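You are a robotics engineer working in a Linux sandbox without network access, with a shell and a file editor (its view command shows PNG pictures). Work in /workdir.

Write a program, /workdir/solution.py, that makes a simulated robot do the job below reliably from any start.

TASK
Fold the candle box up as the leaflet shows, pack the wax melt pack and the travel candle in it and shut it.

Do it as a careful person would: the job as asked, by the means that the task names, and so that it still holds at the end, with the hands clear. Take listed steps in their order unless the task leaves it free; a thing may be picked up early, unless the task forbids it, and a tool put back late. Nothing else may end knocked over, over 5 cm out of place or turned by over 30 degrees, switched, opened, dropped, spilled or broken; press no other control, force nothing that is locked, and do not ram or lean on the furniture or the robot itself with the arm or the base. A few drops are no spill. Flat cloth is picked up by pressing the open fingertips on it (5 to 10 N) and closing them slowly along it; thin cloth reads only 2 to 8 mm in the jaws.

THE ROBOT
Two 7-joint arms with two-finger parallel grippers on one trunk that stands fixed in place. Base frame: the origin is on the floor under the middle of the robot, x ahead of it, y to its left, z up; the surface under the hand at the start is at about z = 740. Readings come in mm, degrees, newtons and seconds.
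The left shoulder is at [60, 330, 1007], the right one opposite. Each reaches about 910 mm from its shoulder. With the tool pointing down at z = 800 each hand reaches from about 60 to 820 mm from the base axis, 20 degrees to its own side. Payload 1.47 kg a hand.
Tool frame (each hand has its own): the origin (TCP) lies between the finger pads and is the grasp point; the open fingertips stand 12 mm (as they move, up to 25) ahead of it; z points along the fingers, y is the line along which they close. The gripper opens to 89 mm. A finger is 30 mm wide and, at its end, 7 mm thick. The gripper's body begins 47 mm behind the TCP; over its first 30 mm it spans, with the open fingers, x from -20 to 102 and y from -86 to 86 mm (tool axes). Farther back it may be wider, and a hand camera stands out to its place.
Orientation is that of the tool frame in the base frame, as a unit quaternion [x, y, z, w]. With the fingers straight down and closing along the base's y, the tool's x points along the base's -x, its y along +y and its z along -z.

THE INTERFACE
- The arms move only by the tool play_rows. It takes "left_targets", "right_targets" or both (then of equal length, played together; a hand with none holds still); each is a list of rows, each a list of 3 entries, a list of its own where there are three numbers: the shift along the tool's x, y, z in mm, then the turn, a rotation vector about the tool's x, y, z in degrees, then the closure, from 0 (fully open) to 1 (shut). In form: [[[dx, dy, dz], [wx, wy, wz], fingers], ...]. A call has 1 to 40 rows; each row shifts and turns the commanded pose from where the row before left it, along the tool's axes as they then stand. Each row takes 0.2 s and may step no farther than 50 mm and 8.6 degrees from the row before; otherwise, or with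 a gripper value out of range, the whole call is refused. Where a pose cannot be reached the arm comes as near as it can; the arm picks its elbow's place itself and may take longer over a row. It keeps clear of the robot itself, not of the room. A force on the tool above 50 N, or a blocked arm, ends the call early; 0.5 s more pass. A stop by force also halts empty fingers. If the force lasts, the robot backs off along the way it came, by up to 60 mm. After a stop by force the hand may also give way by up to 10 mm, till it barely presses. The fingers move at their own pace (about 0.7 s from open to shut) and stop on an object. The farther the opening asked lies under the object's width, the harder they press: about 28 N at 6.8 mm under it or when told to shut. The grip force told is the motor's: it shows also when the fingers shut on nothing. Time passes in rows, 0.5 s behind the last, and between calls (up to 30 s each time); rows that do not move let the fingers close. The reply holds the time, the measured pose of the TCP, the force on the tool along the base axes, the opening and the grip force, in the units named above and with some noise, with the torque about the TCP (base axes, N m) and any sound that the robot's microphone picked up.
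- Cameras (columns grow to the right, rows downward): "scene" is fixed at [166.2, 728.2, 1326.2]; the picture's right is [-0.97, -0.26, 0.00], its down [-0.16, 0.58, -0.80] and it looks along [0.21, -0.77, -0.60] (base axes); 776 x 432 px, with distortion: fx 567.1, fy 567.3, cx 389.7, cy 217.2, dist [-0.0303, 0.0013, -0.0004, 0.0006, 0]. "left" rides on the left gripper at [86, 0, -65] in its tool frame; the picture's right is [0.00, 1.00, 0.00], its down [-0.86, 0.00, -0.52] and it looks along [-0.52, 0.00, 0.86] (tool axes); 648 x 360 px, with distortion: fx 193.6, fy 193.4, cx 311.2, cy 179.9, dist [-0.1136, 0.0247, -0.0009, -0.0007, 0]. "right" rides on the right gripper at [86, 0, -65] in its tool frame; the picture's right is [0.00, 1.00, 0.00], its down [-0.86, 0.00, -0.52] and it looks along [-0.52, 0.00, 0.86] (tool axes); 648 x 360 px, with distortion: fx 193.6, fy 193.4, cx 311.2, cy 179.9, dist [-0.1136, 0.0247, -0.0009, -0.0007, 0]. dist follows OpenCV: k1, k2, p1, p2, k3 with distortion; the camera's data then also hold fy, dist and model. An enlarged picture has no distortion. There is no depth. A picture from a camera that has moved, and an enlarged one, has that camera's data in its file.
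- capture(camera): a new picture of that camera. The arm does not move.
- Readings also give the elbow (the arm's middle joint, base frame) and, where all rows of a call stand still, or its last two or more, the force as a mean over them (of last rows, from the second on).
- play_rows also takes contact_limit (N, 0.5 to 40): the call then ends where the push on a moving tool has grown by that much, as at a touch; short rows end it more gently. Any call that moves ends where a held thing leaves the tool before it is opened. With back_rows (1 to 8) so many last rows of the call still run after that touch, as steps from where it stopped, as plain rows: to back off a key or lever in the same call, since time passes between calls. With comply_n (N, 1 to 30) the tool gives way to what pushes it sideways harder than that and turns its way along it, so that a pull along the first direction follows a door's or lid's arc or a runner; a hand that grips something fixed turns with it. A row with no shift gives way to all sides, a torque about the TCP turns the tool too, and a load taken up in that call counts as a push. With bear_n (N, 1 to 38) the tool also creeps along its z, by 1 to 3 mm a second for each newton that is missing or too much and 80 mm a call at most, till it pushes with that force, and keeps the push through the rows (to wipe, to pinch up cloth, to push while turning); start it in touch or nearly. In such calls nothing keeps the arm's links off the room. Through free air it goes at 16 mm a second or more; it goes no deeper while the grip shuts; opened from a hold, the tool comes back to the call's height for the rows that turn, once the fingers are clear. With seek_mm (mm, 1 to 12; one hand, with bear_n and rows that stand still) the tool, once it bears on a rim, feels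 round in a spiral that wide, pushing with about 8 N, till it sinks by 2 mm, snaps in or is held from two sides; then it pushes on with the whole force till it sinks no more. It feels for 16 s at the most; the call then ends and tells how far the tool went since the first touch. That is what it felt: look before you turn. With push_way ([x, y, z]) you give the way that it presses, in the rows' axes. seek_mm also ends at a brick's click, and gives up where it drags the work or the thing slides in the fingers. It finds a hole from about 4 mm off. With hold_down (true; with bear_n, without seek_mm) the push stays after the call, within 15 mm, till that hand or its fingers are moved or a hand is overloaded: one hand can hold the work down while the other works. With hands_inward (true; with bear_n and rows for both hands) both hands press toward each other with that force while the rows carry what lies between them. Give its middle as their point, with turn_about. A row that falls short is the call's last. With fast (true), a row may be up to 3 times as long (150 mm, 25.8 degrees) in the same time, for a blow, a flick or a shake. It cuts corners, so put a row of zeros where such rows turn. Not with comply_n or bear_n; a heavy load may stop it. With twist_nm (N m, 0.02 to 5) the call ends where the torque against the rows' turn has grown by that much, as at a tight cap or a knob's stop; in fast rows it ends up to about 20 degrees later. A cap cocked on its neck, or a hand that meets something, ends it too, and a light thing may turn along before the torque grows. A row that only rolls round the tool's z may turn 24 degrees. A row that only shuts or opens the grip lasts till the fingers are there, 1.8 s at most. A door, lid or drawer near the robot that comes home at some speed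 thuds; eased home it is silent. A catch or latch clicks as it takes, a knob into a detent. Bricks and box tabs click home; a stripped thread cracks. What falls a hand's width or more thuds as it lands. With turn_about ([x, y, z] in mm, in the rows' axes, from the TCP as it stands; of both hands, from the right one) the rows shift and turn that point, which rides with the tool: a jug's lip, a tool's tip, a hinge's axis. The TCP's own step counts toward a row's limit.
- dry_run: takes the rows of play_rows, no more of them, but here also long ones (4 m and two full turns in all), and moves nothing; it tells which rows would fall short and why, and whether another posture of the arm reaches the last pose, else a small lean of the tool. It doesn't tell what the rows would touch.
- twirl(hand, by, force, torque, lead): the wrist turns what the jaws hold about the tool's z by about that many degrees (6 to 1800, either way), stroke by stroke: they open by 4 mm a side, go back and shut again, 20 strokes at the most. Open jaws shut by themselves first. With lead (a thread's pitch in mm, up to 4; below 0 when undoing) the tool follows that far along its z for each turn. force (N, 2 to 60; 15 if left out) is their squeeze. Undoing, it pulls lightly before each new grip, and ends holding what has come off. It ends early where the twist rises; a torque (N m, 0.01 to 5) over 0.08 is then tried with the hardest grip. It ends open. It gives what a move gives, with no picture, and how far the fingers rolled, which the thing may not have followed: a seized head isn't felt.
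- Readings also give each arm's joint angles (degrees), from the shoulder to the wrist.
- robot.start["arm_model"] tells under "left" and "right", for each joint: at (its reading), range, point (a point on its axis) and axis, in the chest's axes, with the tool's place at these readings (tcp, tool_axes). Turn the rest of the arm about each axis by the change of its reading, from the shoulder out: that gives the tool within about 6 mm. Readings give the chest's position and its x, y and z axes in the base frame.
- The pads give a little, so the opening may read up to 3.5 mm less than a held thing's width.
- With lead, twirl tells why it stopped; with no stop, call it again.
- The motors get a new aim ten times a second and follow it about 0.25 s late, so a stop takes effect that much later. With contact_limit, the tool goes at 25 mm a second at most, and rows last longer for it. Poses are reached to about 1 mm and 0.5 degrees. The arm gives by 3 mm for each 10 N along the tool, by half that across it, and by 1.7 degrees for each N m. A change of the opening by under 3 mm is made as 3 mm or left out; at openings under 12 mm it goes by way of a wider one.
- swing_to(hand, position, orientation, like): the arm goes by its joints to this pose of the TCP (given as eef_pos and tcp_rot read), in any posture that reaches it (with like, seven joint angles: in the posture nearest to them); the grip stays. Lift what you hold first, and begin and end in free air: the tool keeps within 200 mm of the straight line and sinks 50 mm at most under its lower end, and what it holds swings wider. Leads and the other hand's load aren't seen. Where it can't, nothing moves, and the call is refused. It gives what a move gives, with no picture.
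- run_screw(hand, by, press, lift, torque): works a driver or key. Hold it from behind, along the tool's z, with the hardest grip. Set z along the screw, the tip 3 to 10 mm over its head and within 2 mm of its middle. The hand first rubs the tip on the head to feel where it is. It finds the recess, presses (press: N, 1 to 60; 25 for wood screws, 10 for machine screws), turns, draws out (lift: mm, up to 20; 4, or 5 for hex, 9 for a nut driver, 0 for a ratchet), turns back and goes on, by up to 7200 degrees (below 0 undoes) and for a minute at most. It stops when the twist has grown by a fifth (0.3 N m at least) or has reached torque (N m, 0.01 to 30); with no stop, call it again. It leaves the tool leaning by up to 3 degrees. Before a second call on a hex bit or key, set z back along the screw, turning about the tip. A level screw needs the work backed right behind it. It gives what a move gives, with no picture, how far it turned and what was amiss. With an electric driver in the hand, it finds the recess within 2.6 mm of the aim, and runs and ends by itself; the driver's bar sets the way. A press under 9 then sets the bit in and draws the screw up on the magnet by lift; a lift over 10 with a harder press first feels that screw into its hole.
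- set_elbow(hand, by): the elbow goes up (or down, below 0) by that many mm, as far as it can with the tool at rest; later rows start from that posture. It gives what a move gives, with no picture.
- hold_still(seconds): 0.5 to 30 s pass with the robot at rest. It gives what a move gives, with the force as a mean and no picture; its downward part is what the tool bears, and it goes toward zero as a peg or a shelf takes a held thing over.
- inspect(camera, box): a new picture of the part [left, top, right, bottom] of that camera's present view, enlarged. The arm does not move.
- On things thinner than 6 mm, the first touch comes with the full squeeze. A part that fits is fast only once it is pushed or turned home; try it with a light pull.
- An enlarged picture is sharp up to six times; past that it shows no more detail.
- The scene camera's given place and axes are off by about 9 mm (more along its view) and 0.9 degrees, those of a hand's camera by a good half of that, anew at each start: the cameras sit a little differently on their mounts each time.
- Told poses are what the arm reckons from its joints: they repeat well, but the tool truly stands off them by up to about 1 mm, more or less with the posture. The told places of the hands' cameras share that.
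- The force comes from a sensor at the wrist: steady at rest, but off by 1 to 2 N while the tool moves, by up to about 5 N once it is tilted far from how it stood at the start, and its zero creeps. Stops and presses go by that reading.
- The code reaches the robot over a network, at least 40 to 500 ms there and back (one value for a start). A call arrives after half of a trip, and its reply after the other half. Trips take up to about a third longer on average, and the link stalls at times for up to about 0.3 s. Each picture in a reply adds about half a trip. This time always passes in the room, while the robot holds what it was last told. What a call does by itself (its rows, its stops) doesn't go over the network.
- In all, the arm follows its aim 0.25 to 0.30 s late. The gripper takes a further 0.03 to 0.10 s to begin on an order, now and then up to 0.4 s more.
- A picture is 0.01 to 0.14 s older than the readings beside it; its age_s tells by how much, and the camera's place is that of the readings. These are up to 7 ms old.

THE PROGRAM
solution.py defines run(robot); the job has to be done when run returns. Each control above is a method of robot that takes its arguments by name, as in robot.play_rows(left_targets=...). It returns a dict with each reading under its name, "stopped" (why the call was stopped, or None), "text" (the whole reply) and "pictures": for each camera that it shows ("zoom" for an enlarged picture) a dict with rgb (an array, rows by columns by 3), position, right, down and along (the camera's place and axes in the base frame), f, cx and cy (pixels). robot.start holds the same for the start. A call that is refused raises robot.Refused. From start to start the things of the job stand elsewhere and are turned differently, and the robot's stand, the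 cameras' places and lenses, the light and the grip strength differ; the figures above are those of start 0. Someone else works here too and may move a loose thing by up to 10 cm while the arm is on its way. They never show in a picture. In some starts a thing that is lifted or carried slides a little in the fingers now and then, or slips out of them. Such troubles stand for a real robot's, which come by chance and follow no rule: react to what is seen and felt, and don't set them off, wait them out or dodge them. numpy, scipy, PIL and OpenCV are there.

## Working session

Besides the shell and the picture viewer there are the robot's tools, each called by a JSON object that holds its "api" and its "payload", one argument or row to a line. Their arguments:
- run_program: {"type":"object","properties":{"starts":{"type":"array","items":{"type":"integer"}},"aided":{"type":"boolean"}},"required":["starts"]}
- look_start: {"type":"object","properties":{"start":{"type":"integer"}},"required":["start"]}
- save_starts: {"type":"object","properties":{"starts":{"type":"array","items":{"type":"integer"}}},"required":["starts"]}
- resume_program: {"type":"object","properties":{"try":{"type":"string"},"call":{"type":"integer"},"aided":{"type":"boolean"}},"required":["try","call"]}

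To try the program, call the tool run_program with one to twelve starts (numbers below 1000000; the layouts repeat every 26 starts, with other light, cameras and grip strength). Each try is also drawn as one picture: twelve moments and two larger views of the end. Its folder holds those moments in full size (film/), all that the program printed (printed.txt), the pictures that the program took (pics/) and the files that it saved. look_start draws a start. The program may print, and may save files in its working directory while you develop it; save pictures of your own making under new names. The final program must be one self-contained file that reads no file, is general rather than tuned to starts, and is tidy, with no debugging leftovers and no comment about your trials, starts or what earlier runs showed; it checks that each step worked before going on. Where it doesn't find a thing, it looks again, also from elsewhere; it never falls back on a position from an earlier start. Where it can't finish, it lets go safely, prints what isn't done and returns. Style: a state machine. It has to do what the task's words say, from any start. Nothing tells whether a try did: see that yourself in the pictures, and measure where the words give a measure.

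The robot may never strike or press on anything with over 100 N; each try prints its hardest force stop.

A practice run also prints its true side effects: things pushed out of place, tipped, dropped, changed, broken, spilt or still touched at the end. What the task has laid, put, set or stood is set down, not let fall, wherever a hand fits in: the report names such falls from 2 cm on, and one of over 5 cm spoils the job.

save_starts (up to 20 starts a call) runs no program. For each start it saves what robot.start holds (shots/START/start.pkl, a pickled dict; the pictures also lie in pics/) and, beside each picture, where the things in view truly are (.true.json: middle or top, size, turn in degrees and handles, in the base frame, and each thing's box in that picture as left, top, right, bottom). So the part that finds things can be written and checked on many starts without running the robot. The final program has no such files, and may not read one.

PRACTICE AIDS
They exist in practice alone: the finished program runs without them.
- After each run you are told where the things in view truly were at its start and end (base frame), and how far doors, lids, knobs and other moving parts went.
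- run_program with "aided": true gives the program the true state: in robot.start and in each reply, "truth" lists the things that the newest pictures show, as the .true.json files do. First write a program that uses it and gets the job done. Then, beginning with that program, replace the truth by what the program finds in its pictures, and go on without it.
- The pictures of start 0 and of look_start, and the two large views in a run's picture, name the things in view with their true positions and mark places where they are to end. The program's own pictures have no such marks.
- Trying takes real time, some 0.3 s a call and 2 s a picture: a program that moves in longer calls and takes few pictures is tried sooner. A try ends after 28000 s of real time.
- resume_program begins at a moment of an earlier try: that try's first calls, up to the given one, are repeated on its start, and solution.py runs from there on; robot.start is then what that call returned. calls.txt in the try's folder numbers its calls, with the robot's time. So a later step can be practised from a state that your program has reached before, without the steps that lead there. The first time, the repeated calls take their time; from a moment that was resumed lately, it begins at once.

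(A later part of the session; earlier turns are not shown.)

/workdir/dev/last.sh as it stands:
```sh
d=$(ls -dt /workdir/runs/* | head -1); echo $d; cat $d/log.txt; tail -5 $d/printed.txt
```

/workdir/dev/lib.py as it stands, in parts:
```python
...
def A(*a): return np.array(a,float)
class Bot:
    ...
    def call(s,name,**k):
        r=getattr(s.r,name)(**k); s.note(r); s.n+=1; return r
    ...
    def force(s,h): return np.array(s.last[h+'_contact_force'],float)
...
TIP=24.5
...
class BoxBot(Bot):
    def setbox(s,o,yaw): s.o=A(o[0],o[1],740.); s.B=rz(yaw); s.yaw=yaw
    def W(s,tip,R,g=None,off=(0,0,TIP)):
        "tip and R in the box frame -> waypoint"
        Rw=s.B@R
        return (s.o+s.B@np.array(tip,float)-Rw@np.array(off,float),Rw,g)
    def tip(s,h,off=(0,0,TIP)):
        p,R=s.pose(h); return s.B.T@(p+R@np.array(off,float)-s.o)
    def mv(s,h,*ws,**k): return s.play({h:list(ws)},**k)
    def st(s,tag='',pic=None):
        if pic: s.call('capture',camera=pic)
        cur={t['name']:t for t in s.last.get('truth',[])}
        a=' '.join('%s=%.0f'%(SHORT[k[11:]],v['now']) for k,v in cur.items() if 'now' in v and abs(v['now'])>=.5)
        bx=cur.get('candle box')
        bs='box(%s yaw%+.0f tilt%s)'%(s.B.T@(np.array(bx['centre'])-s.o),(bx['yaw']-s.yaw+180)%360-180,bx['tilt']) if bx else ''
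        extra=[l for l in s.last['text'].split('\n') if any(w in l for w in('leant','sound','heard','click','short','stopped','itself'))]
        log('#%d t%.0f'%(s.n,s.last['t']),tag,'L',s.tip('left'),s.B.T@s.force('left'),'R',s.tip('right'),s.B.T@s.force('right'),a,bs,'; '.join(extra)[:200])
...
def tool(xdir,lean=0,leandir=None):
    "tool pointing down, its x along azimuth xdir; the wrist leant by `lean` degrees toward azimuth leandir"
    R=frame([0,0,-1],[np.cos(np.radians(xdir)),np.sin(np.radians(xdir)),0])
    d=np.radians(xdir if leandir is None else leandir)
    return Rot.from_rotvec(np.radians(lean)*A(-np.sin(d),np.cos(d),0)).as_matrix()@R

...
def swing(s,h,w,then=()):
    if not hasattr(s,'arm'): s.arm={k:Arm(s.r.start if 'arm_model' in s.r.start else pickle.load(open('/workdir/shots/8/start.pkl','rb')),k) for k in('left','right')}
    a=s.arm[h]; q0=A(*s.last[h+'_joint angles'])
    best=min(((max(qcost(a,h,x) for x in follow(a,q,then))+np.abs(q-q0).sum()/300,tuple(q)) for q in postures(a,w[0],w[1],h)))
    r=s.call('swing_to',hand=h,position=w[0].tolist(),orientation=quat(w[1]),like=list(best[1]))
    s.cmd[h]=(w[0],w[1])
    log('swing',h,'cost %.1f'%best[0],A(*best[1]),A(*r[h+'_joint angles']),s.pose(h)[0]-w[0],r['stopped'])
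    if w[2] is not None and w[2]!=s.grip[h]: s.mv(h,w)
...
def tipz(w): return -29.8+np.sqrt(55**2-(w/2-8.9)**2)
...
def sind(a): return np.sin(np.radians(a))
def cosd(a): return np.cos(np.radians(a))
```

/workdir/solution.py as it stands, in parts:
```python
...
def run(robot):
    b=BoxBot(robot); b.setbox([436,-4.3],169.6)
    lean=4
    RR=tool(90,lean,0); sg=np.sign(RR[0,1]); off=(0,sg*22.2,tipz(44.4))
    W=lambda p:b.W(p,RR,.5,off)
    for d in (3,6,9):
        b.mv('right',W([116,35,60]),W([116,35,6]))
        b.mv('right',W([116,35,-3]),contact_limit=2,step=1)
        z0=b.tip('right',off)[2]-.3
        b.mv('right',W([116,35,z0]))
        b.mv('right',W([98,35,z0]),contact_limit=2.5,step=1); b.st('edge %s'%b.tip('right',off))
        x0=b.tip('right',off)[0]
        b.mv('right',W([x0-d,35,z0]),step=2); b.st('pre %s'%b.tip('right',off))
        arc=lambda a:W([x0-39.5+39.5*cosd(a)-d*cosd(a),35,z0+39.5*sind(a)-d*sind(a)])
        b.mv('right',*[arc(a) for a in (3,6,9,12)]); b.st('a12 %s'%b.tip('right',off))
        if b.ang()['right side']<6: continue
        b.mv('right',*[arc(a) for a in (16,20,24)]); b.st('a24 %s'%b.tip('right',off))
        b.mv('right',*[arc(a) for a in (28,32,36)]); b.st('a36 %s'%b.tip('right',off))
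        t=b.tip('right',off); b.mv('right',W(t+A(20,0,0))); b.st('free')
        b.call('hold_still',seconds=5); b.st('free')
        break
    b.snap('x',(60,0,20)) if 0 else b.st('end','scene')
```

```bash
sh /workdir/dev/last.sh | cut -c1-170
```

```text
/workdir/runs/011_start8
#4 t29 edge [116.8  34.3   0.5] L [-20.9 -35.2   7.4] [ 5.6 -2.1 15.6] R [94.6 34.3  1.3] [-0.   0.2  0.2]  box([-1.1  0.5  1. ] yaw-1 tilt0) stopped in row 2 (right hand
#5 t31 pre [113.7  34.5   0.4] L [-20.9 -35.2   7.4] [ 4.9 -1.8 14.8] R [91.4 34.5  0.8] [ 0.6 -0.4  1.6]  box([-1.1  0.5  1. ] yaw-1 tilt0) 
#6 t33 a12 [112.4  35.2   7.4] L [-21.  -35.1   7.4] [ 4.8 -1.9 13.8] R [90.2 35.2  7.8] [-0.1 -0.1 -0.1]  box([-1.1  0.5  1. ] yaw-1 tilt0) 
#10 t39 edge [116.   34.7   0.5] L [-21.2 -35.1   7.4] [ 6.  -2.2 15.9] R [93.8 34.7  1.2] [-0.1 -0.   0. ]  box([-1.1  0.5  1. ] yaw-1 tilt0) stopped in row 3 (right han
#11 t41 pre [110.3  34.8   0.4] L [-21.3 -35.1   7.4] [ 5.6 -2.  15.8] R [88.1 34.8  1. ] [0.8 0.2 2.1]  box([-1.1  0.5  1. ] yaw-1 tilt0) 
#12 t43 a12 [108.7  35.2   7.1] L [-21.4 -34.9   7.1] [ 5.5 -2.  16. ] R [86.5 35.2  7.7] [-0.1  0.1 -0.1]  box([-1.1  0.5  1. ] yaw-1 tilt0) 
#16 t50 edge [115.3  34.9   0.4] L [-21.5 -34.8   7.1] [ 5.1 -1.7 15.8] R [93.1 35.   1.1] [-0.2  0.2  0.2]  box([-1.1  0.5  1. ] yaw-1 tilt0) stopped in row 4 (right han
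#17 t52 pre [106.9  34.8   0.3] L [-21.6 -34.8   7.1] [ 5.  -1.9 15.4] R [84.7 34.8  0.8] [1.7 0.6 3.4]  box([-1.1  0.5  1. ] yaw-1 tilt0) 
#18 t54 a12 [105.4  35.    6. ] L [-21.6 -34.8   7.1] [ 4.8 -1.8 15.8] R [83.2 35.   6.6] [-0.2  0.1  0. ]  box([-1.1  0.5  1. ] yaw-1 tilt0) 
#19 t54 end L [-21.6 -34.8   7.1] [ 4.8 -1.8 15.8] R [83.2 35.   6.6] [-0.2  0.1  0. ]  box([-1.1  0.5  1. ] yaw-1 tilt0) 
```

```bash
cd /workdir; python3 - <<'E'
s=open('solution.py').read()
s=s.replace("""        z0=b.tip('right',off)[2]-.3
        b.mv('right',W([116,35,z0]))
        b.mv('right',W([98,35,z0]),contact_limit=2.5,step=1); b.st('edge %s'%b.tip('right',off))
        x0=b.tip('right',off)[0]
""","""        z0=b.tip('right',off)[2]
        x0=108.5+(b.B.T@(A(*b.truth['candle box']['centre'])-b.o))[0]
""")
open('solution.py','w').write(s)
E
```

```text
(no output)
```

{"api": "resume_program", "payload": {
  "try": "010_start8",
  "call": 7,
  "aided": true
}}

```text
start 8: the program ran to its end; ended at 60 s after 17 calls; force stops 0; side effects: candle box is still touched; picture: runs/012_start8/film.png
truly, at the start (base frame, mm): candle box middle [436.0, -4.0, 741.0], turned 170.0 degrees; wax melt pack middle [610.0, -216.0, 752.0], turned 137.0 degrees; candle box inside top [436.0, -6.0, 743.0], turned 170.0 degrees; travel candle middle [617.0, 73.0, 754.0], turned -82.0 degrees; candle box lid middle [407.0, -164.0, 741.0], turned to -0.0 degrees (shut 90.0, open 0.0); candle box lid flap middle [393.0, -237.0, 741.0], turned to 0.0 degrees (shut 90.0, open 0.0); candle box left lid wing middle [484.0, -181.0, 741.0], turned to 0.0 degrees (shut 90.0, open 0.0); candle box right lid wing middle [329.0, -152.0, 741.0], turned to 0.0 degrees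 (shut 90.0, open 0.0); candle box back wall middle [421.0, -87.0, 741.0], turned to -0.0 degrees (shut 90.0, open 0.0); candle box left back ear middle [508.0, -102.0, 741.0], turned to 0.0 degrees (shut 90.0, open 0.0); yellow t-shirt middle [440.0, 286.0, 768.0], its own corners (two of the hem, then the upper outer ends) [[377.0, 304.0, 742.0], [406.0, 217.0, 742.0], [436.0, 190.0, 741.0], [396.0, 368.0, 741.0]], the middle of its top edge [540.0, 265.0, 742.0], 20% lying open; candle box right back ear middle [334.0, -70.0, 741.0], turned to 0.0 degrees (shut 90.0, open 0.0); candle box inner wall middle [459.0, 123.0, 741.0], turned to 0.0 degrees (shut 90.0, open 0.0); candle box wall top middle [455.0, 101.0, 741.0], turned to 0.0 degrees (shut 90.0, open 0.0); candle box right front ear middle [364.0, 95.0, 741.0], turned to -0.0 degrees (shut 90.0, open 0.0); candle box front wall middle [451.0, 78.0, 741.0], turned to -0.0 degrees (shut 90.0, open 0.0)
truly, at the end (base frame, mm): candle box middle [445.0, -6.0, 741.0], turned 172.0 degrees; wax melt pack middle [610.0, -216.0, 752.0], turned 137.0 degrees; candle box inside top [444.0, -8.0, 743.0], turned 172.0 degrees; travel candle middle [617.0, 73.0, 754.0], turned -82.0 degrees; candle box front wall middle [457.0, 76.0, 742.0], turned to 0.0 degrees (shut 90.0, open 0.0); candle box right side middle [357.0, 6.0, 742.0], turned to 0.1 degrees (shut 90.0, open 0.0); candle box right back ear middle [345.0, -76.0, 742.0], turned to 0.0 degrees (shut 90.0, open 0.0); candle box wall top middle [460.0, 99.0, 742.0], turned to -0.0 degrees (shut 90.0, open 0.0); candle box left front ear middle [545.0, 65.0, 742.0], turned to 0.0 degrees (shut 90.0, open 0.0); candle box left side middle [532.0, -19.0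, 742.0], turned to 0.0 degrees (shut 90.0, open 0.0); candle box inner wall middle [464.0, 121.0, 742.0], turned to -0.0 degrees (shut 90.0, open 0.0); candle box right front ear middle [370.0, 90.0, 742.0], turned to 0.0 degrees (shut 90.0, open 0.0); candle box back wall middle [432.0, -89.0, 741.0], turned to -0.0 degrees (shut 90.0, open 0.0); candle box right lid wing middle [343.0, -158.0, 742.0], turned to 0.0 degrees (shut 90.0, open 0.0); candle box left back ear middle [520.0, -101.0, 742.0], turned to 0.0 degrees (shut 90.0, open 0.0); candle box lid middle [421.0, -167.0, 741.0], turned to 0.0 degrees (shut 90.0, open 0.0)
truly, parts that move: candle box lid turns from 90 (shut) to 0 (open) degrees: -0 at the start, -0 to -0 on the way, 0 at the end; candle box lid flap turns from 90 (shut) to 0 (open) degrees: 0 at the start, 0 to 0 on the way, 0 at the end; candle box left lid wing turns from 90 (shut) to 0 (open) degrees: 0 at the start, 0 to 0 on the way, 0 at the end; candle box right lid wing turns from 90 (shut) to 0 (open) degrees: 0 at the start, 0 to 0 on the way, 0 at the end; candle box back wall turns from 90 (shut) to 0 (open) degrees: -0 at the start, -0 to -0 on the way, -0 at the end; candle box left back ear turns from 90 (shut) to 0 (open) degrees: 0 at the start, 0 to 0 on the way, 0 at the end; candle box right back ear turns from 90 (shut) to 0 (open) degrees: 0 at the start, 0 to 0 on the way, 0 at the end; candle box inner wall turns from 90 (shut) to 0 (open) degrees: 0 at the start, 0 to 0 on the way, -0 at the end
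```

```bash
sh /workdir/dev/last.sh | cut -c1-170
```

```text
/workdir/runs/012_start8
#3 t29 pre [105.4  34.7   0.5] L [-21.7 -34.9   7.4] [ 4.6 -1.7 15.3] R [83.2 34.6  1.2] [ 1.6  0.9 -0.3]  box([-1.1  0.5  1. ] yaw+0 tilt0) 
#4 t31 a12 [103.1  34.1   8.5] L [-22.3 -34.8   7.5] [ 3.4 -1.4 14.5] R [80.9 34.1  9.3] [-0.2  0.1  0. ] RS=1 box([-2.1  0.3  1. ] yaw+0 tilt0) 
#7 t38 pre [102.8  35.    0.5] L [-23.  -34.7   7.6] [ 1.8 -1.  13.4] R [80.6 35.1  0.8] [4.6 1.4 1.8] RS=1 box([-3.3  1.1  1. ] yaw+0 tilt0) 
#8 t39 a12 [99.4 34.1  7.2] L [-24.  -34.5   7.4] [ 1.4 -1.6 15.6] R [77.2 34.3  7.8] [-0.2 -0.  -0.1] RS=1 box([-5.2  0.8  1. ] yaw+0 tilt0) 
#11 t47 pre [97.5 35.3  0.2] L [-25.4 -35.5   7.5] [-2.1 -0.7 12.8] R [75.2 35.1  0.5] [6.6 2.1 0.1] RS=0 box([-8.2  0.2  1. ] yaw+1 tilt0) 
#12 t49 a12 [96.1 35.7  5.2] L [-26.1 -35.3   7.4] [-1.  -1.4 15.2] R [73.9 35.6  5.6] [ 5.6  2.6 -1.4] RS=7 box([-9.2  0.   1. ] yaw+2 tilt0) 
#13 t50 a24 [91.3 34.4 13.5] L [-26.1 -35.3   7.4] [-1.  -1.2 15.4] R [69.1 34.4 14.1] [-0.2  0.1  0. ]  box([-9.2  0.   1. ] yaw+2 tilt0) 
#14 t52 a36 [88.5 34.3 18.7] L [-26.1 -35.3   7.4] [-0.8 -1.3 15.4] R [66.3 34.3 19.3] [-0.2  0.1  0. ]  box([-9.2  0.   1. ] yaw+2 tilt0) 
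#15 t53 free L [-26.1 -35.3   7.4] [-1.1 -1.3 15.1] R [85.7 34.  20. ] [-0.2  0.4  0.1]  box([-9.2  0.   1. ] yaw+2 tilt0) 
#16 t59 free L [-26.1 -35.3   7.4] [-0.8 -1.3 15.4] R [85.7 34.  19.8] [-0.2  0.2  0. ]  box([-9.2  0.   1. ] yaw+2 tilt0) 
#17 t59 end L [-26.1 -35.3   7.4] [-0.8 -1.3 15.4] R [85.7 34.  19.8] [-0.2  0.2  0. ]  box([-9.2  0.   1. ] yaw+2 tilt0) 
```

```bash
cd /workdir; cat >> dev/lib.py <<'E'
def moment(b,h,off,hx=69.,hz=1.3):
    t=b.tip(h,off); F=b.B.T@b.force(h); return F[0]*(t[2]-hz)-F[2]*(t[0]-hx)
def bx(b): return b.B.T@(A(*b.truth['candle box']['centre'])-b.o)
E
cat > solution.py <<'E'
import sys; sys.path.insert(0,'/workdir/dev')
from lib import *
def run(robot):
    b=BoxBot(robot); b.setbox([436,-4.3],169.6)
    RL=tool(-90,20); RR=tool(90,0)
    b.swing('right',b.W([125,120,200],RR,.5),[b.W([122,35,8],RR,1)])
    b.swing('left',b.W([10,-120,200],RL,1),[b.W([10,-35,20],RL,1)])
    b.mv('left',b.W([10,-35,14],RL,1))
    b.mv('left',b.W([10,-35,0],RL,1),contact_limit=3,step=1); b.st('touch')
    b.mv('left',(*b.cmd['left'],1),bear_n=30,hold_down=True,push_way=(RL.T@A(0,0,-1)).tolist()); b.st('hold')
    lean=4
    RR=tool(90,lean,0); sg=np.sign(RR[0,1]); off=(0,sg*22.2,tipz(44.4))
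    W=lambda p:b.W(p,RR,.5,off)
    b.mv('right',W([116,35,60]),W([116,35,6]))
    b.mv('right',W([116,35,-3]),contact_limit=2,step=1)
    z0=b.tip('right',off)[2]
    b.mv('right',W([108.5+bx(b)[0]-2,35,z0]),step=2); b.st('pre %s'%b.tip('right',off))
    way=(RR.T@A(-1,0,0)).tolist()
    for a in (0,4,8,12,16,20,25,30,36,42):
        t=b.tip('right',off)
        b.mv('right',W([t[0],t[1],z0+39.5*sind(a)]),bear_n=13,push_way=way,step=1); b.st('a%g %s M=%.0f'%(a,b.tip('right',off),moment(b,'right',off,69+bx(b)[0])))
        if a>4 and abs(b.force('right')).max()<1: break
    t=b.tip('right',off); b.mv('right',W(t+A(20,0,0))); b.st('free')
    b.call('hold_still',seconds=5); b.st('free')
E
```

```text
(no output)
```

{"api": "run_program", "payload": {
  "starts": [8],
  "aided": true
}}

```text
start 8: the program ran to its end; ended at 42 s after 15 calls; force stops 0; side effects: candle box is still touched; picture: runs/013_start8/film.png
truly, at the start (base frame, mm): candle box middle [436.0, -4.0, 741.0], turned 170.0 degrees; wax melt pack middle [610.0, -216.0, 752.0], turned 137.0 degrees; candle box inside top [436.0, -6.0, 743.0], turned 170.0 degrees; travel candle middle [617.0, 73.0, 754.0], turned -82.0 degrees; candle box lid middle [407.0, -164.0, 741.0], turned to -0.0 degrees (shut 90.0, open 0.0); candle box lid flap middle [393.0, -237.0, 741.0], turned to 0.0 degrees (shut 90.0, open 0.0); candle box left lid wing middle [484.0, -181.0, 741.0], turned to 0.0 degrees (shut 90.0, open 0.0); candle box right lid wing middle [329.0, -152.0, 741.0], turned to 0.0 degrees (shut 90.0, open 0.0); candle box back wall middle [421.0, -87.0, 741.0], turned to -0.0 degrees (shut 90.0, open 0.0); candle box left back ear middle [508.0, -102.0,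 741.0], turned to 0.0 degrees (shut 90.0, open 0.0); yellow t-shirt middle [440.0, 286.0, 768.0], its own corners (two of the hem, then the upper outer ends) [[377.0, 304.0, 742.0], [406.0, 217.0, 742.0], [436.0, 190.0, 741.0], [396.0, 368.0, 741.0]], the middle of its top edge [540.0, 265.0, 742.0], 20% lying open; candle box right back ear middle [334.0, -70.0, 741.0], turned to 0.0 degrees (shut 90.0, open 0.0); candle box inner wall middle [459.0, 123.0, 741.0], turned to 0.0 degrees (shut 90.0, open 0.0); candle box wall top middle [455.0, 101.0, 741.0], turned to 0.0 degrees (shut 90.0, open 0.0); candle box right front ear middle [364.0, 95.0, 741.0], turned to -0.0 degrees (shut 90.0, open 0.0); candle box front wall middle [451.0, 78.0, 741.0], turned to -0.0 degrees (shut 90.0, open 0.0)
truly, at the end (base frame, mm): candle box middle [438.0, -5.0, 741.0], turned 170.0 degrees; wax melt pack middle [610.0, -216.0, 752.0], turned 137.0 degrees; candle box inside top [437.0, -7.0, 743.0], turned 170.0 degrees; travel candle middle [617.0, 73.0, 754.0], turned -82.0 degrees; candle box right side middle [351.0, 11.0, 741.0], turned to -0.0 degrees (shut 90.0, open 0.0); candle box front wall middle [453.0, 77.0, 741.0], turned to 0.0 degrees (shut 90.0, open 0.0); candle box right back ear middle [336.0, -71.0, 742.0], turned to 0.0 degrees (shut 90.0, open 0.0); candle box wall top middle [457.0, 100.0, 742.0], turned to -0.0 degrees (shut 90.0, open 0.0); candle box inner wall middle [461.0, 122.0, 742.0], turned to -0.0 degrees (shut 90.0, open 0.0); candle box right front ear middle [366.0, 94.0, 742.0], turned to 0.0 degrees (shut 90.0, open 0.0); candle box back wall middle [422.0, -88.0, 741.0], turned to -0.0 degrees (shut 90.0, open 0.0); candle box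 left front ear middle [540.0, 62.0, 742.0], turned to 0.0 degrees (shut 90.0, open 0.0); candle box left side middle [525.0, -22.0, 742.0], turned to 0.0 degrees (shut 90.0, open 0.0); candle box right lid wing middle [330.0, -153.0, 741.0], turned to 0.0 degrees (shut 90.0, open 0.0); candle box lid middle [408.0, -165.0, 741.0], turned to 0.0 degrees (shut 90.0, open 0.0); candle box left back ear middle [509.0, -103.0, 742.0], turned to 0.0 degrees (shut 90.0, open 0.0)
truly, parts that move: candle box lid turns from 90 (shut) to 0 (open) degrees: -0 at the start, -0 to -0 on the way, 0 at the end; candle box lid flap turns from 90 (shut) to 0 (open) degrees: 0 at the start, 0 to 0 on the way, 0 at the end; candle box left lid wing turns from 90 (shut) to 0 (open) degrees: 0 at the start, 0 to 0 on the way, 0 at the end; candle box right lid wing turns from 90 (shut) to 0 (open) degrees: 0 at the start, 0 to 0 on the way, 0 at the end; candle box back wall turns from 90 (shut) to 0 (open) degrees: -0 at the start, -0 to -0 on the way, -0 at the end; candle box left back ear turns from 90 (shut) to 0 (open) degrees: 0 at the start, 0 to 0 on the way, 0 at the end; candle box right back ear turns from 90 (shut) to 0 (open) degrees: 0 at the start, 0 to 0 on the way, 0 at the end; candle box inner wall turns from 90 (shut) to 0 (open) degrees: 0 at the start, 0 to 0 on the way, -0 at the end
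```

```bash
sh /workdir/dev/last.sh | cut -c1-170
```

```text
/workdir/runs/013_start8
swing right cost 2.1 [-13.9 -45.1  48.2 141.8  33.2  74.8 115. ] [-13.  -44.6  47.6 142.   32.7  74.1 115.6] [-0.2  0.1 -0.2] None
swing left cost 1.1 [ 30.7  -7.6 -11.2 128.2  21.7  57.9  87.8] [ 24.8  -7.6  -5.6 128.3  22.6  58.   87. ] [ 0.1  0.7 -0. ] None
#6 t21 touch L [  9.9 -35.1   7.7] [-0.1  0.5  0.6] R [125.1 119.9 199.9] [-0.1  0.1  0.1]  box([ 0.1 -0.3  2. ] yaw+0 tilt0) stopped in row 10 (left hand): the force on 
#7 t22 hold L [  9.6 -34.9   7.3] [ 4.7 -1.4 12.4] R [125.5 119.9 199.9] [-0.   0.1  0.1]  box([ 0.1 -0.3  1. ] yaw+0 tilt0) 
#10 t30 pre [104.6  34.6   1.4] L [  8.4 -34.5   7.3] [10.7 -3.9 29.3] R [82.4 34.6  2.1] [1.7 1.9 6. ]  box([-1.1  0.5  1. ] yaw+0 tilt0) 
#11 t31 a0 [101.5  33.3   2.6] M=-241 L [  8.3 -34.5   7.3] [10.6 -4.1 29.4] R [79.3 33.3  3.2] [3.3 1.  7.3]  box([-1.1  0.5  1. ] yaw+0 tilt0) 
#12 t33 a4 [97.8 33.   2.8] M=-168 L [  8.3 -34.4   7.3] [10.4 -4.2 29.3] R [75.5 33.   3.3] [3.3 0.8 5.8]  box([-1.1  0.5  1. ] yaw+0 tilt0) 
#13 t34 a8 [85.7 34.3  4.5] M=-2 L [  8.2 -34.4   7.3] [10.5 -3.9 29.6] R [63.5 34.4  5.3] [-0.   0.1  0.1]  box([-2.1  0.3  1. ] yaw+0 tilt0) 
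#14 t36 free L [  8.2 -34.4   7.3] [10.1 -3.5 28.8] R [83.8 35.3  5.2] [-0.   0.1  0.4]  box([-2.1  0.3  1. ] yaw+0 tilt0) 
#15 t42 free L [  8.1 -34.3   7.3] [ 9.3 -2.5 28.7] R [83.9 35.   5.2] [-0.1  0.1  0. ]  box([-2.1  0.3  1. ] yaw+0 tilt0) 
```

```bash
cd /workdir
cat > solution.py <<'E'
import sys; sys.path.insert(0,'/workdir/dev')
from lib import *
def run(robot):
    b=BoxBot(robot); b.setbox([436,-4.3],169.6)
    R0=tool(-90); o=(0,0,12)
    b.swing('right',b.W([125,160,200],tool(180,20,0),1),[b.W([180,35,0],tool(180,35,0),1)])
    b.swing('left',b.W([0,-60,200],R0,0),[b.W([60,0,20],R0,1)])
    b.mv('left',b.W([0,0,10],R0,0,o)); b.mv('left',b.W([0,0,0],R0,0,o),contact_limit=3,step=1); b.st('touch')
    z=b.tip('left',o)[2]
    b.setbox([374,-4.3],180)
    b.mv('left',(*b.cmd['left'],0),(*b.cmd['left'],0),bear_n=8)
    b.mv('left',b.W([0,0,z],R0,0,o),bear_n=8,step=8,ang=2); b.st('dragged')
    b.mv('left',b.W([0,0,40],R0,0,o)); b.st('up','scene')
    t=b.truth['candle box']; b.setbox(t['centre'],t['yaw'])
    RL=tool(-90,20)
    b.mv('left',b.W([0,-35,30],RL,1),b.W([0,-35,14],RL,1))
    b.mv('left',b.W([0,-35,0],RL,1),contact_limit=3,step=1)
    b.mv('left',(*b.cmd['left'],1),bear_n=20,hold_down=True,push_way=(RL.T@A(0,0,-1)).tolist()); b.st('hold')
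    off=(15,0,TIP)
    def W(th,out=0,s=9):
        al=np.interp(th,[0,50,100],[35,35,0]); phi=max(th,90-al)
        C=A(69+39.5*cosd(th)+1.3*sind(th),35,1.3+39.5*sind(th)-1.3*cosd(th))
        return b.W(C-s*A(cosd(phi),0,sind(phi))+A(out,0,0),tool(180,al,0),1,off)
    w=W(0,15); b.mv('right',(w[0]+A(0,0,60),*w[1:]),w); b.st('ready')
    cur=0
    for mx,back in ((10,0),(20,0),(30,0),(45,5),(70,20),(90,40),(110,50),(130,70),(150,80)):
        for th in (mx-10,mx):
            b.mv('right',*[W(a) for a in np.linspace(cur,th,max(2,int(abs(th-cur)/5)+1))]); cur=th
            b.st('th%g M=%.0f'%(th,moment(b,'right',off)))
        b.mv('right',*[W(a) for a in np.linspace(cur,back,max(2,int(abs(back-cur)/5)+1))]); cur=back; b.st('  back%g'%back)
    b.call('hold_still',seconds=10); b.st('free')
    b.call('hold_still',seconds=30); b.st('free')
E
```

```text
(no output)
```

{"api": "run_program", "payload": {
  "starts": [8],
  "aided": true
}}

```text
start 8: the program ran to its end; ended at 141 s after 42 calls; force stops 0; side effects: candle box is still touched; picture: runs/014_start8/film.png
truly, at the start (base frame, mm): candle box middle [436.0, -4.0, 741.0], turned 170.0 degrees; wax melt pack middle [610.0, -216.0, 752.0], turned 137.0 degrees; candle box inside top [436.0, -6.0, 743.0], turned 170.0 degrees; travel candle middle [617.0, 73.0, 754.0], turned -82.0 degrees; candle box lid middle [407.0, -164.0, 741.0], turned to -0.0 degrees (shut 90.0, open 0.0); candle box lid flap middle [393.0, -237.0, 741.0], turned to 0.0 degrees (shut 90.0, open 0.0); candle box left lid wing middle [484.0, -181.0, 741.0], turned to 0.0 degrees (shut 90.0, open 0.0); candle box right lid wing middle [329.0, -152.0, 741.0], turned to 0.0 degrees (shut 90.0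, open 0.0); candle box back wall middle [421.0, -87.0, 741.0], turned to -0.0 degrees (shut 90.0, open 0.0); candle box left back ear middle [508.0, -102.0, 741.0], turned to 0.0 degrees (shut 90.0, open 0.0); yellow t-shirt middle [440.0, 286.0, 768.0], its own corners (two of the hem, then the upper outer ends) [[377.0, 304.0, 742.0], [406.0, 217.0, 742.0], [436.0, 190.0, 741.0], [396.0, 368.0, 741.0]], the middle of its top edge [540.0, 265.0, 742.0], 20% lying open; candle box right back ear middle [334.0, -70.0, 741.0], turned to 0.0 degrees (shut 90.0, open 0.0); candle box inner wall middle [459.0, 123.0, 741.0], turned to 0.0 degrees (shut 90.0, open 0.0); candle box wall top middle [455.0, 101.0, 741.0], turned to 0.0 degrees (shut 90.0, open 0.0); candle box right front ear middle [364.0, 95.0, 741.0], turned to -0.0 degrees (shut 90.0, open 0.0); candle box front wall middle [451.0, 78.0, 741.0], turned to -0.0 degrees (shut 90.0, open 0.0)
truly, at the end (base frame, mm): candle box middle [398.0, -6.0, 741.0], turned 180.0 degrees; wax melt pack middle [610.0, -216.0, 752.0], turned 137.0 degrees; candle box inside top [398.0, -8.0, 743.0], turned 180.0 degrees; travel candle middle [617.0, 73.0, 754.0], turned -82.0 degrees; candle box front wall middle [399.0, 78.0, 742.0], turned to 1.2 degrees (shut 90.0, open 0.0); candle box right side middle [310.0, -6.0, 742.0], turned to 2.9 degrees (shut 90.0, open 0.0); candle box wall top middle [399.0, 100.0, 742.0], turned to -0.0 degrees (shut 90.0, open 0.0); candle box right back ear middle [310.0, -89.0, 742.0], turned to 0.0 degrees (shut 90.0, open 0.0); candle box inner wall middle [399.0, 123.0, 743.0], turned to -0.0 degrees (shut 90.0, open 0.0); candle box right front ear middle [310.0, 79.0, 743.0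], turned to 0.2 degrees (shut 90.0, open 0.0); candle box left front ear middle [487.0, 78.0, 742.0], turned to 1.3 degrees (shut 90.0, open 0.0); candle box left side middle [487.0, -7.0, 742.0], turned to 0.0 degrees (shut 90.0, open 0.0); candle box back wall middle [398.0, -90.0, 741.0], turned to -0.0 degrees (shut 90.0, open 0.0); candle box right lid wing middle [319.0, -171.0, 742.0], turned to 0.0 degrees (shut 90.0, open 0.0); candle box left back ear middle [486.0, -90.0, 742.0], turned to 0.0 degrees (shut 90.0, open 0.0); candle box lid middle [398.0, -169.0, 742.0], turned to 0.1 degrees (shut 90.0, open 0.0)
truly, parts that move: candle box lid turns from 90 (shut) to 0 (open) degrees: -0 at the start, -0 to 0.1 on the way, 0.1 at the end; candle box lid flap turns from 90 (shut) to 0 (open) degrees: 0 at the start, 0 to 0 on the way, 0 at the end; candle box left lid wing turns from 90 (shut) to 0 (open) degrees: 0 at the start, 0 to 0 on the way, 0 at the end; candle box right lid wing turns from 90 (shut) to 0 (open) degrees: 0 at the start, 0 to 0 on the way, 0 at the end; candle box back wall turns from 90 (shut) to 0 (open) degrees: -0 at the start, -0.2 to -0 on the way, -0 at the end; candle box left back ear turns from 90 (shut) to 0 (open) degrees: 0 at the start, 0 to 0 on the way, 0 at the end; candle box right back ear turns from 90 (shut) to 0 (open) degrees: 0 at the start, 0 to 0 on the way, 0 at the end; candle box inner wall turns from 90 (shut) to 0 (open) degrees: 0 at the start, 0 to 0 on the way, -0 at the end
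```

```bash
sh /workdir/dev/last.sh | sed 's/ L \[[^]]*\] \[[^]]*\]//' | cut -c1-190
```

```text
/workdir/runs/014_start8
swing right cost 4.3 [  9.9 -59.2  38.9 158.7  21.   60.3  38.6] [ 11.2 -58.6  37.9 158.9  19.7  59.7  39.8] [-0.  -0.2  0.5] None
swing left cost 1.1 [ 39.3   1.2  -3.8 116.    0.1  62.8 115. ] [ 33.1   1.2   2.3 116.1   0.   62.7 114.8] [ 0.2 -0.1 -0.3] None
#5 t18 touch R [124.9 159.9 200.3] [-0.1  0.2  0.1]  box([ 0.1 -0.3  2. ] yaw+0 tilt0) stopped in row 10 (left hand): the force on the tool changed by as much as was asked; the commanded pos
#7 t22 dragged R [ 89.9 134.7 200.3] [-0.1  0.3  0.1]  box([-20.    0.7   1. ] yaw-2 tilt0) 
#9 t24 up R [ 89.8 134.7 200.2] [-0.1  0.2  0. ]  box([-19.    0.7   1. ] yaw-2 tilt0) 
#12 t29 hold R [104.3 137.8 200.3] [-0.   0.2  0. ]  box([0. 0. 1.] yaw+0 tilt0) 
#13 t32 ready R [129.8  34.1 -15.7] [-0.6  0.3  0.1]  box([0. 0. 1.] yaw+0 tilt0) 
#14 t34 th0 M=-8 R [115.2  34.4 -15.1] [0.1 0.2 0.2]  box([0. 0. 1.] yaw+0 tilt0) 
#15 t35 th10 M=52 R [115.1  34.8  -9. ] [ 1.5  0.9 -1.6] RS=6 box([-1. -0.  1.] yaw+1 tilt0) 
#16 t37   back0 R [115.3  33.8 -15.5] [-0.3  0.3  0.1] RS=1 box([-1. -0.  1.] yaw+1 tilt0) 
#17 t38 th10 M=50 R [114.6  34.3  -9.1] [ 1.7  0.7 -1.6] RS=6 box([-1. -0.  2.] yaw+1 tilt0) 
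#18 t40 th20 M=115 R [113.8  34.8  -2.9] [ 1.8  0.9 -3.3] RS=12 box([-2.   0.9  2. ] yaw+1 tilt0) 
#19 t42   back0 R [115.3  34.1 -15.3] [-0.2  0.3  0.2] RS=1 box([-3.   0.9  1. ] yaw+1 tilt0) 
#20 t44 th20 M=104 R [113.7  35.   -2.6] [ 2.1  0.9 -2.9] RS=11 box([-3.   0.9  2. ] yaw+1 tilt0) 
#21 t45 th30 M=133 R [111.3  35.5   3.1] [ 2.4  1.7 -3.6] FW=1 RS=16 LFE=1 box([-5.   0.8  3. ] yaw+2 tilt1) 
#22 t48   back0 R [115.3  34.  -15. ] [0.1 0.2 0.4] FW=1 RS=4 LFE=1 box([-5.   0.8  1. ] yaw+2 tilt0) 
#23 t50 th35 M=-9 R [108.8  34.4   7.4] [-0.2  0.3  0.2] FW=1 RS=4 LFE=1 box([-5.   0.8  1. ] yaw+2 tilt0) 
#24 t52 th45 M=-7 R [104.8  34.3  12.8] [-0.1  0.2  0.2] FW=1 RS=4 LFE=1 box([-5.   0.8  1. ] yaw+2 tilt0) 
#25 t55   back5 R [115.2  34.7 -11.8] [-0.4  0.4  0.2] FW=1 RS=2 LFE=1 box([-5.   0.8  1. ] yaw+2 tilt0) 
#26 t58 th60 M=-11 R [98.2 34.4 20.2] [-0.4  0.2  0. ] FW=1 RS=3 LFE=1 box([-5.   0.8  1. ] yaw+2 tilt0) 
#27 t60 th70 M=6 R [94.3 34.6 25.3] [ 0.1  0.3 -0.3] FW=1 RS=3 LFE=1 box([-5.   0.8  1. ] yaw+2 tilt0) 
#28 t63   back20 R [113.5  34.6  -1.5] [-0.2  0.3  0.3] FW=1 RS=3 LFE=1 box([-5.   0.8  1. ] yaw+2 tilt0) 
#29 t66 th80 M=-3 R [89.9 34.1 29.1] [-0.1  0.1  0. ] FW=1 RS=3 LFE=1 box([-5.   0.8  1. ] yaw+2 tilt0) 
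#30 t68 th90 M=-9 R [84.7 34.4 30.9] [-0.3  0.1 -0.3] FW=1 RS=3 LFE=1 box([-5.   0.8  1. ] yaw+2 tilt0) 
#31 t71   back40 R [106.8  34.6  10.8] [-0.4  0.1  0.2] FW=1 RS=3 LFE=1 box([-5.   0.8  1. ] yaw+2 tilt0) 
#32 t75 th100 M=-3 R [80.  34.2 33.3] [-0.1  0.1  0. ] FW=1 RS=3 LFE=1 box([-5.   0.8  1. ] yaw+2 tilt0) 
#33 t76 th110 M=-3 R [74.9 33.9 32. ] [-0.1 -0.1  0. ] FW=1 RS=3 LFE=1 box([-5.   0.8  1. ] yaw+2 tilt0) 
#34 t80   back50 R [101.9  35.2  16.6] [-0.6  0.1  0. ] FW=1 RS=3 LFE=1 box([-5.   0.8  1. ] yaw+2 tilt0) 
#35 t84 th120 M=1 R [69.5 34.3 30.6] [-0.   0.1  0.1] FW=1 RS=3 LFE=1 box([-5.   0.8  1. ] yaw+2 tilt0) 
#36 t86 th130 M=2 R [64.5 34.7 27.4] [-0.   0.1  0.1] FW=1 RS=3 LFE=1 box([-5.   0.8  1. ] yaw+2 tilt0) 
#37 t89   back70 R [94.1 34.  26. ] [0.1 0.2 0.1] FW=1 RS=3 LFE=1 box([-5.   0.8  1. ] yaw+2 tilt0) 
#38 t93 th140 M=-7 R [60.1 34.1 23.8] [-0.2 -0.  -0.1] FW=1 RS=3 LFE=1 box([-5.   0.8  1. ] yaw+2 tilt0) 
#39 t95 th150 M=1 R [57.4 34.6 19.5] [-0.1 -0.   0.1] FW=1 RS=3 LFE=1 box([-5.   0.8  1. ] yaw+2 tilt0) 
#40 t99   back80 R [89.6 34.9 29.2] [-0.2 -0.1  0.1] FW=1 RS=3 LFE=1 box([-5.   0.8  1. ] yaw+2 tilt0) 
#41 t110 free R [89.5 34.7 29.2] [-0.3  0.1 -0.1] FW=1 RS=3 LFE=1 box([-5.   0.8  1. ] yaw+2 tilt0) 
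#42 t141 free R [89.5 34.7 29.2] [-0.4  0.1  0.1] FW=1 RS=3 LFE=1 box([-5.   0.8  1. ] yaw+2 tilt0) 
```

```bash
cd /workdir; ls; ls dev runs
```

```text
dev
pics
runs
shots
solution.py
start0
dev:
__pycache__
cam.py
last.sh
lib.py
trueposes.pkl

runs:
003_start3
004_start11
005_start8
006_start8
007_start8
008_start8
009_start8
010_start8
011_start8
012_start8
013_start8
014_start8
```

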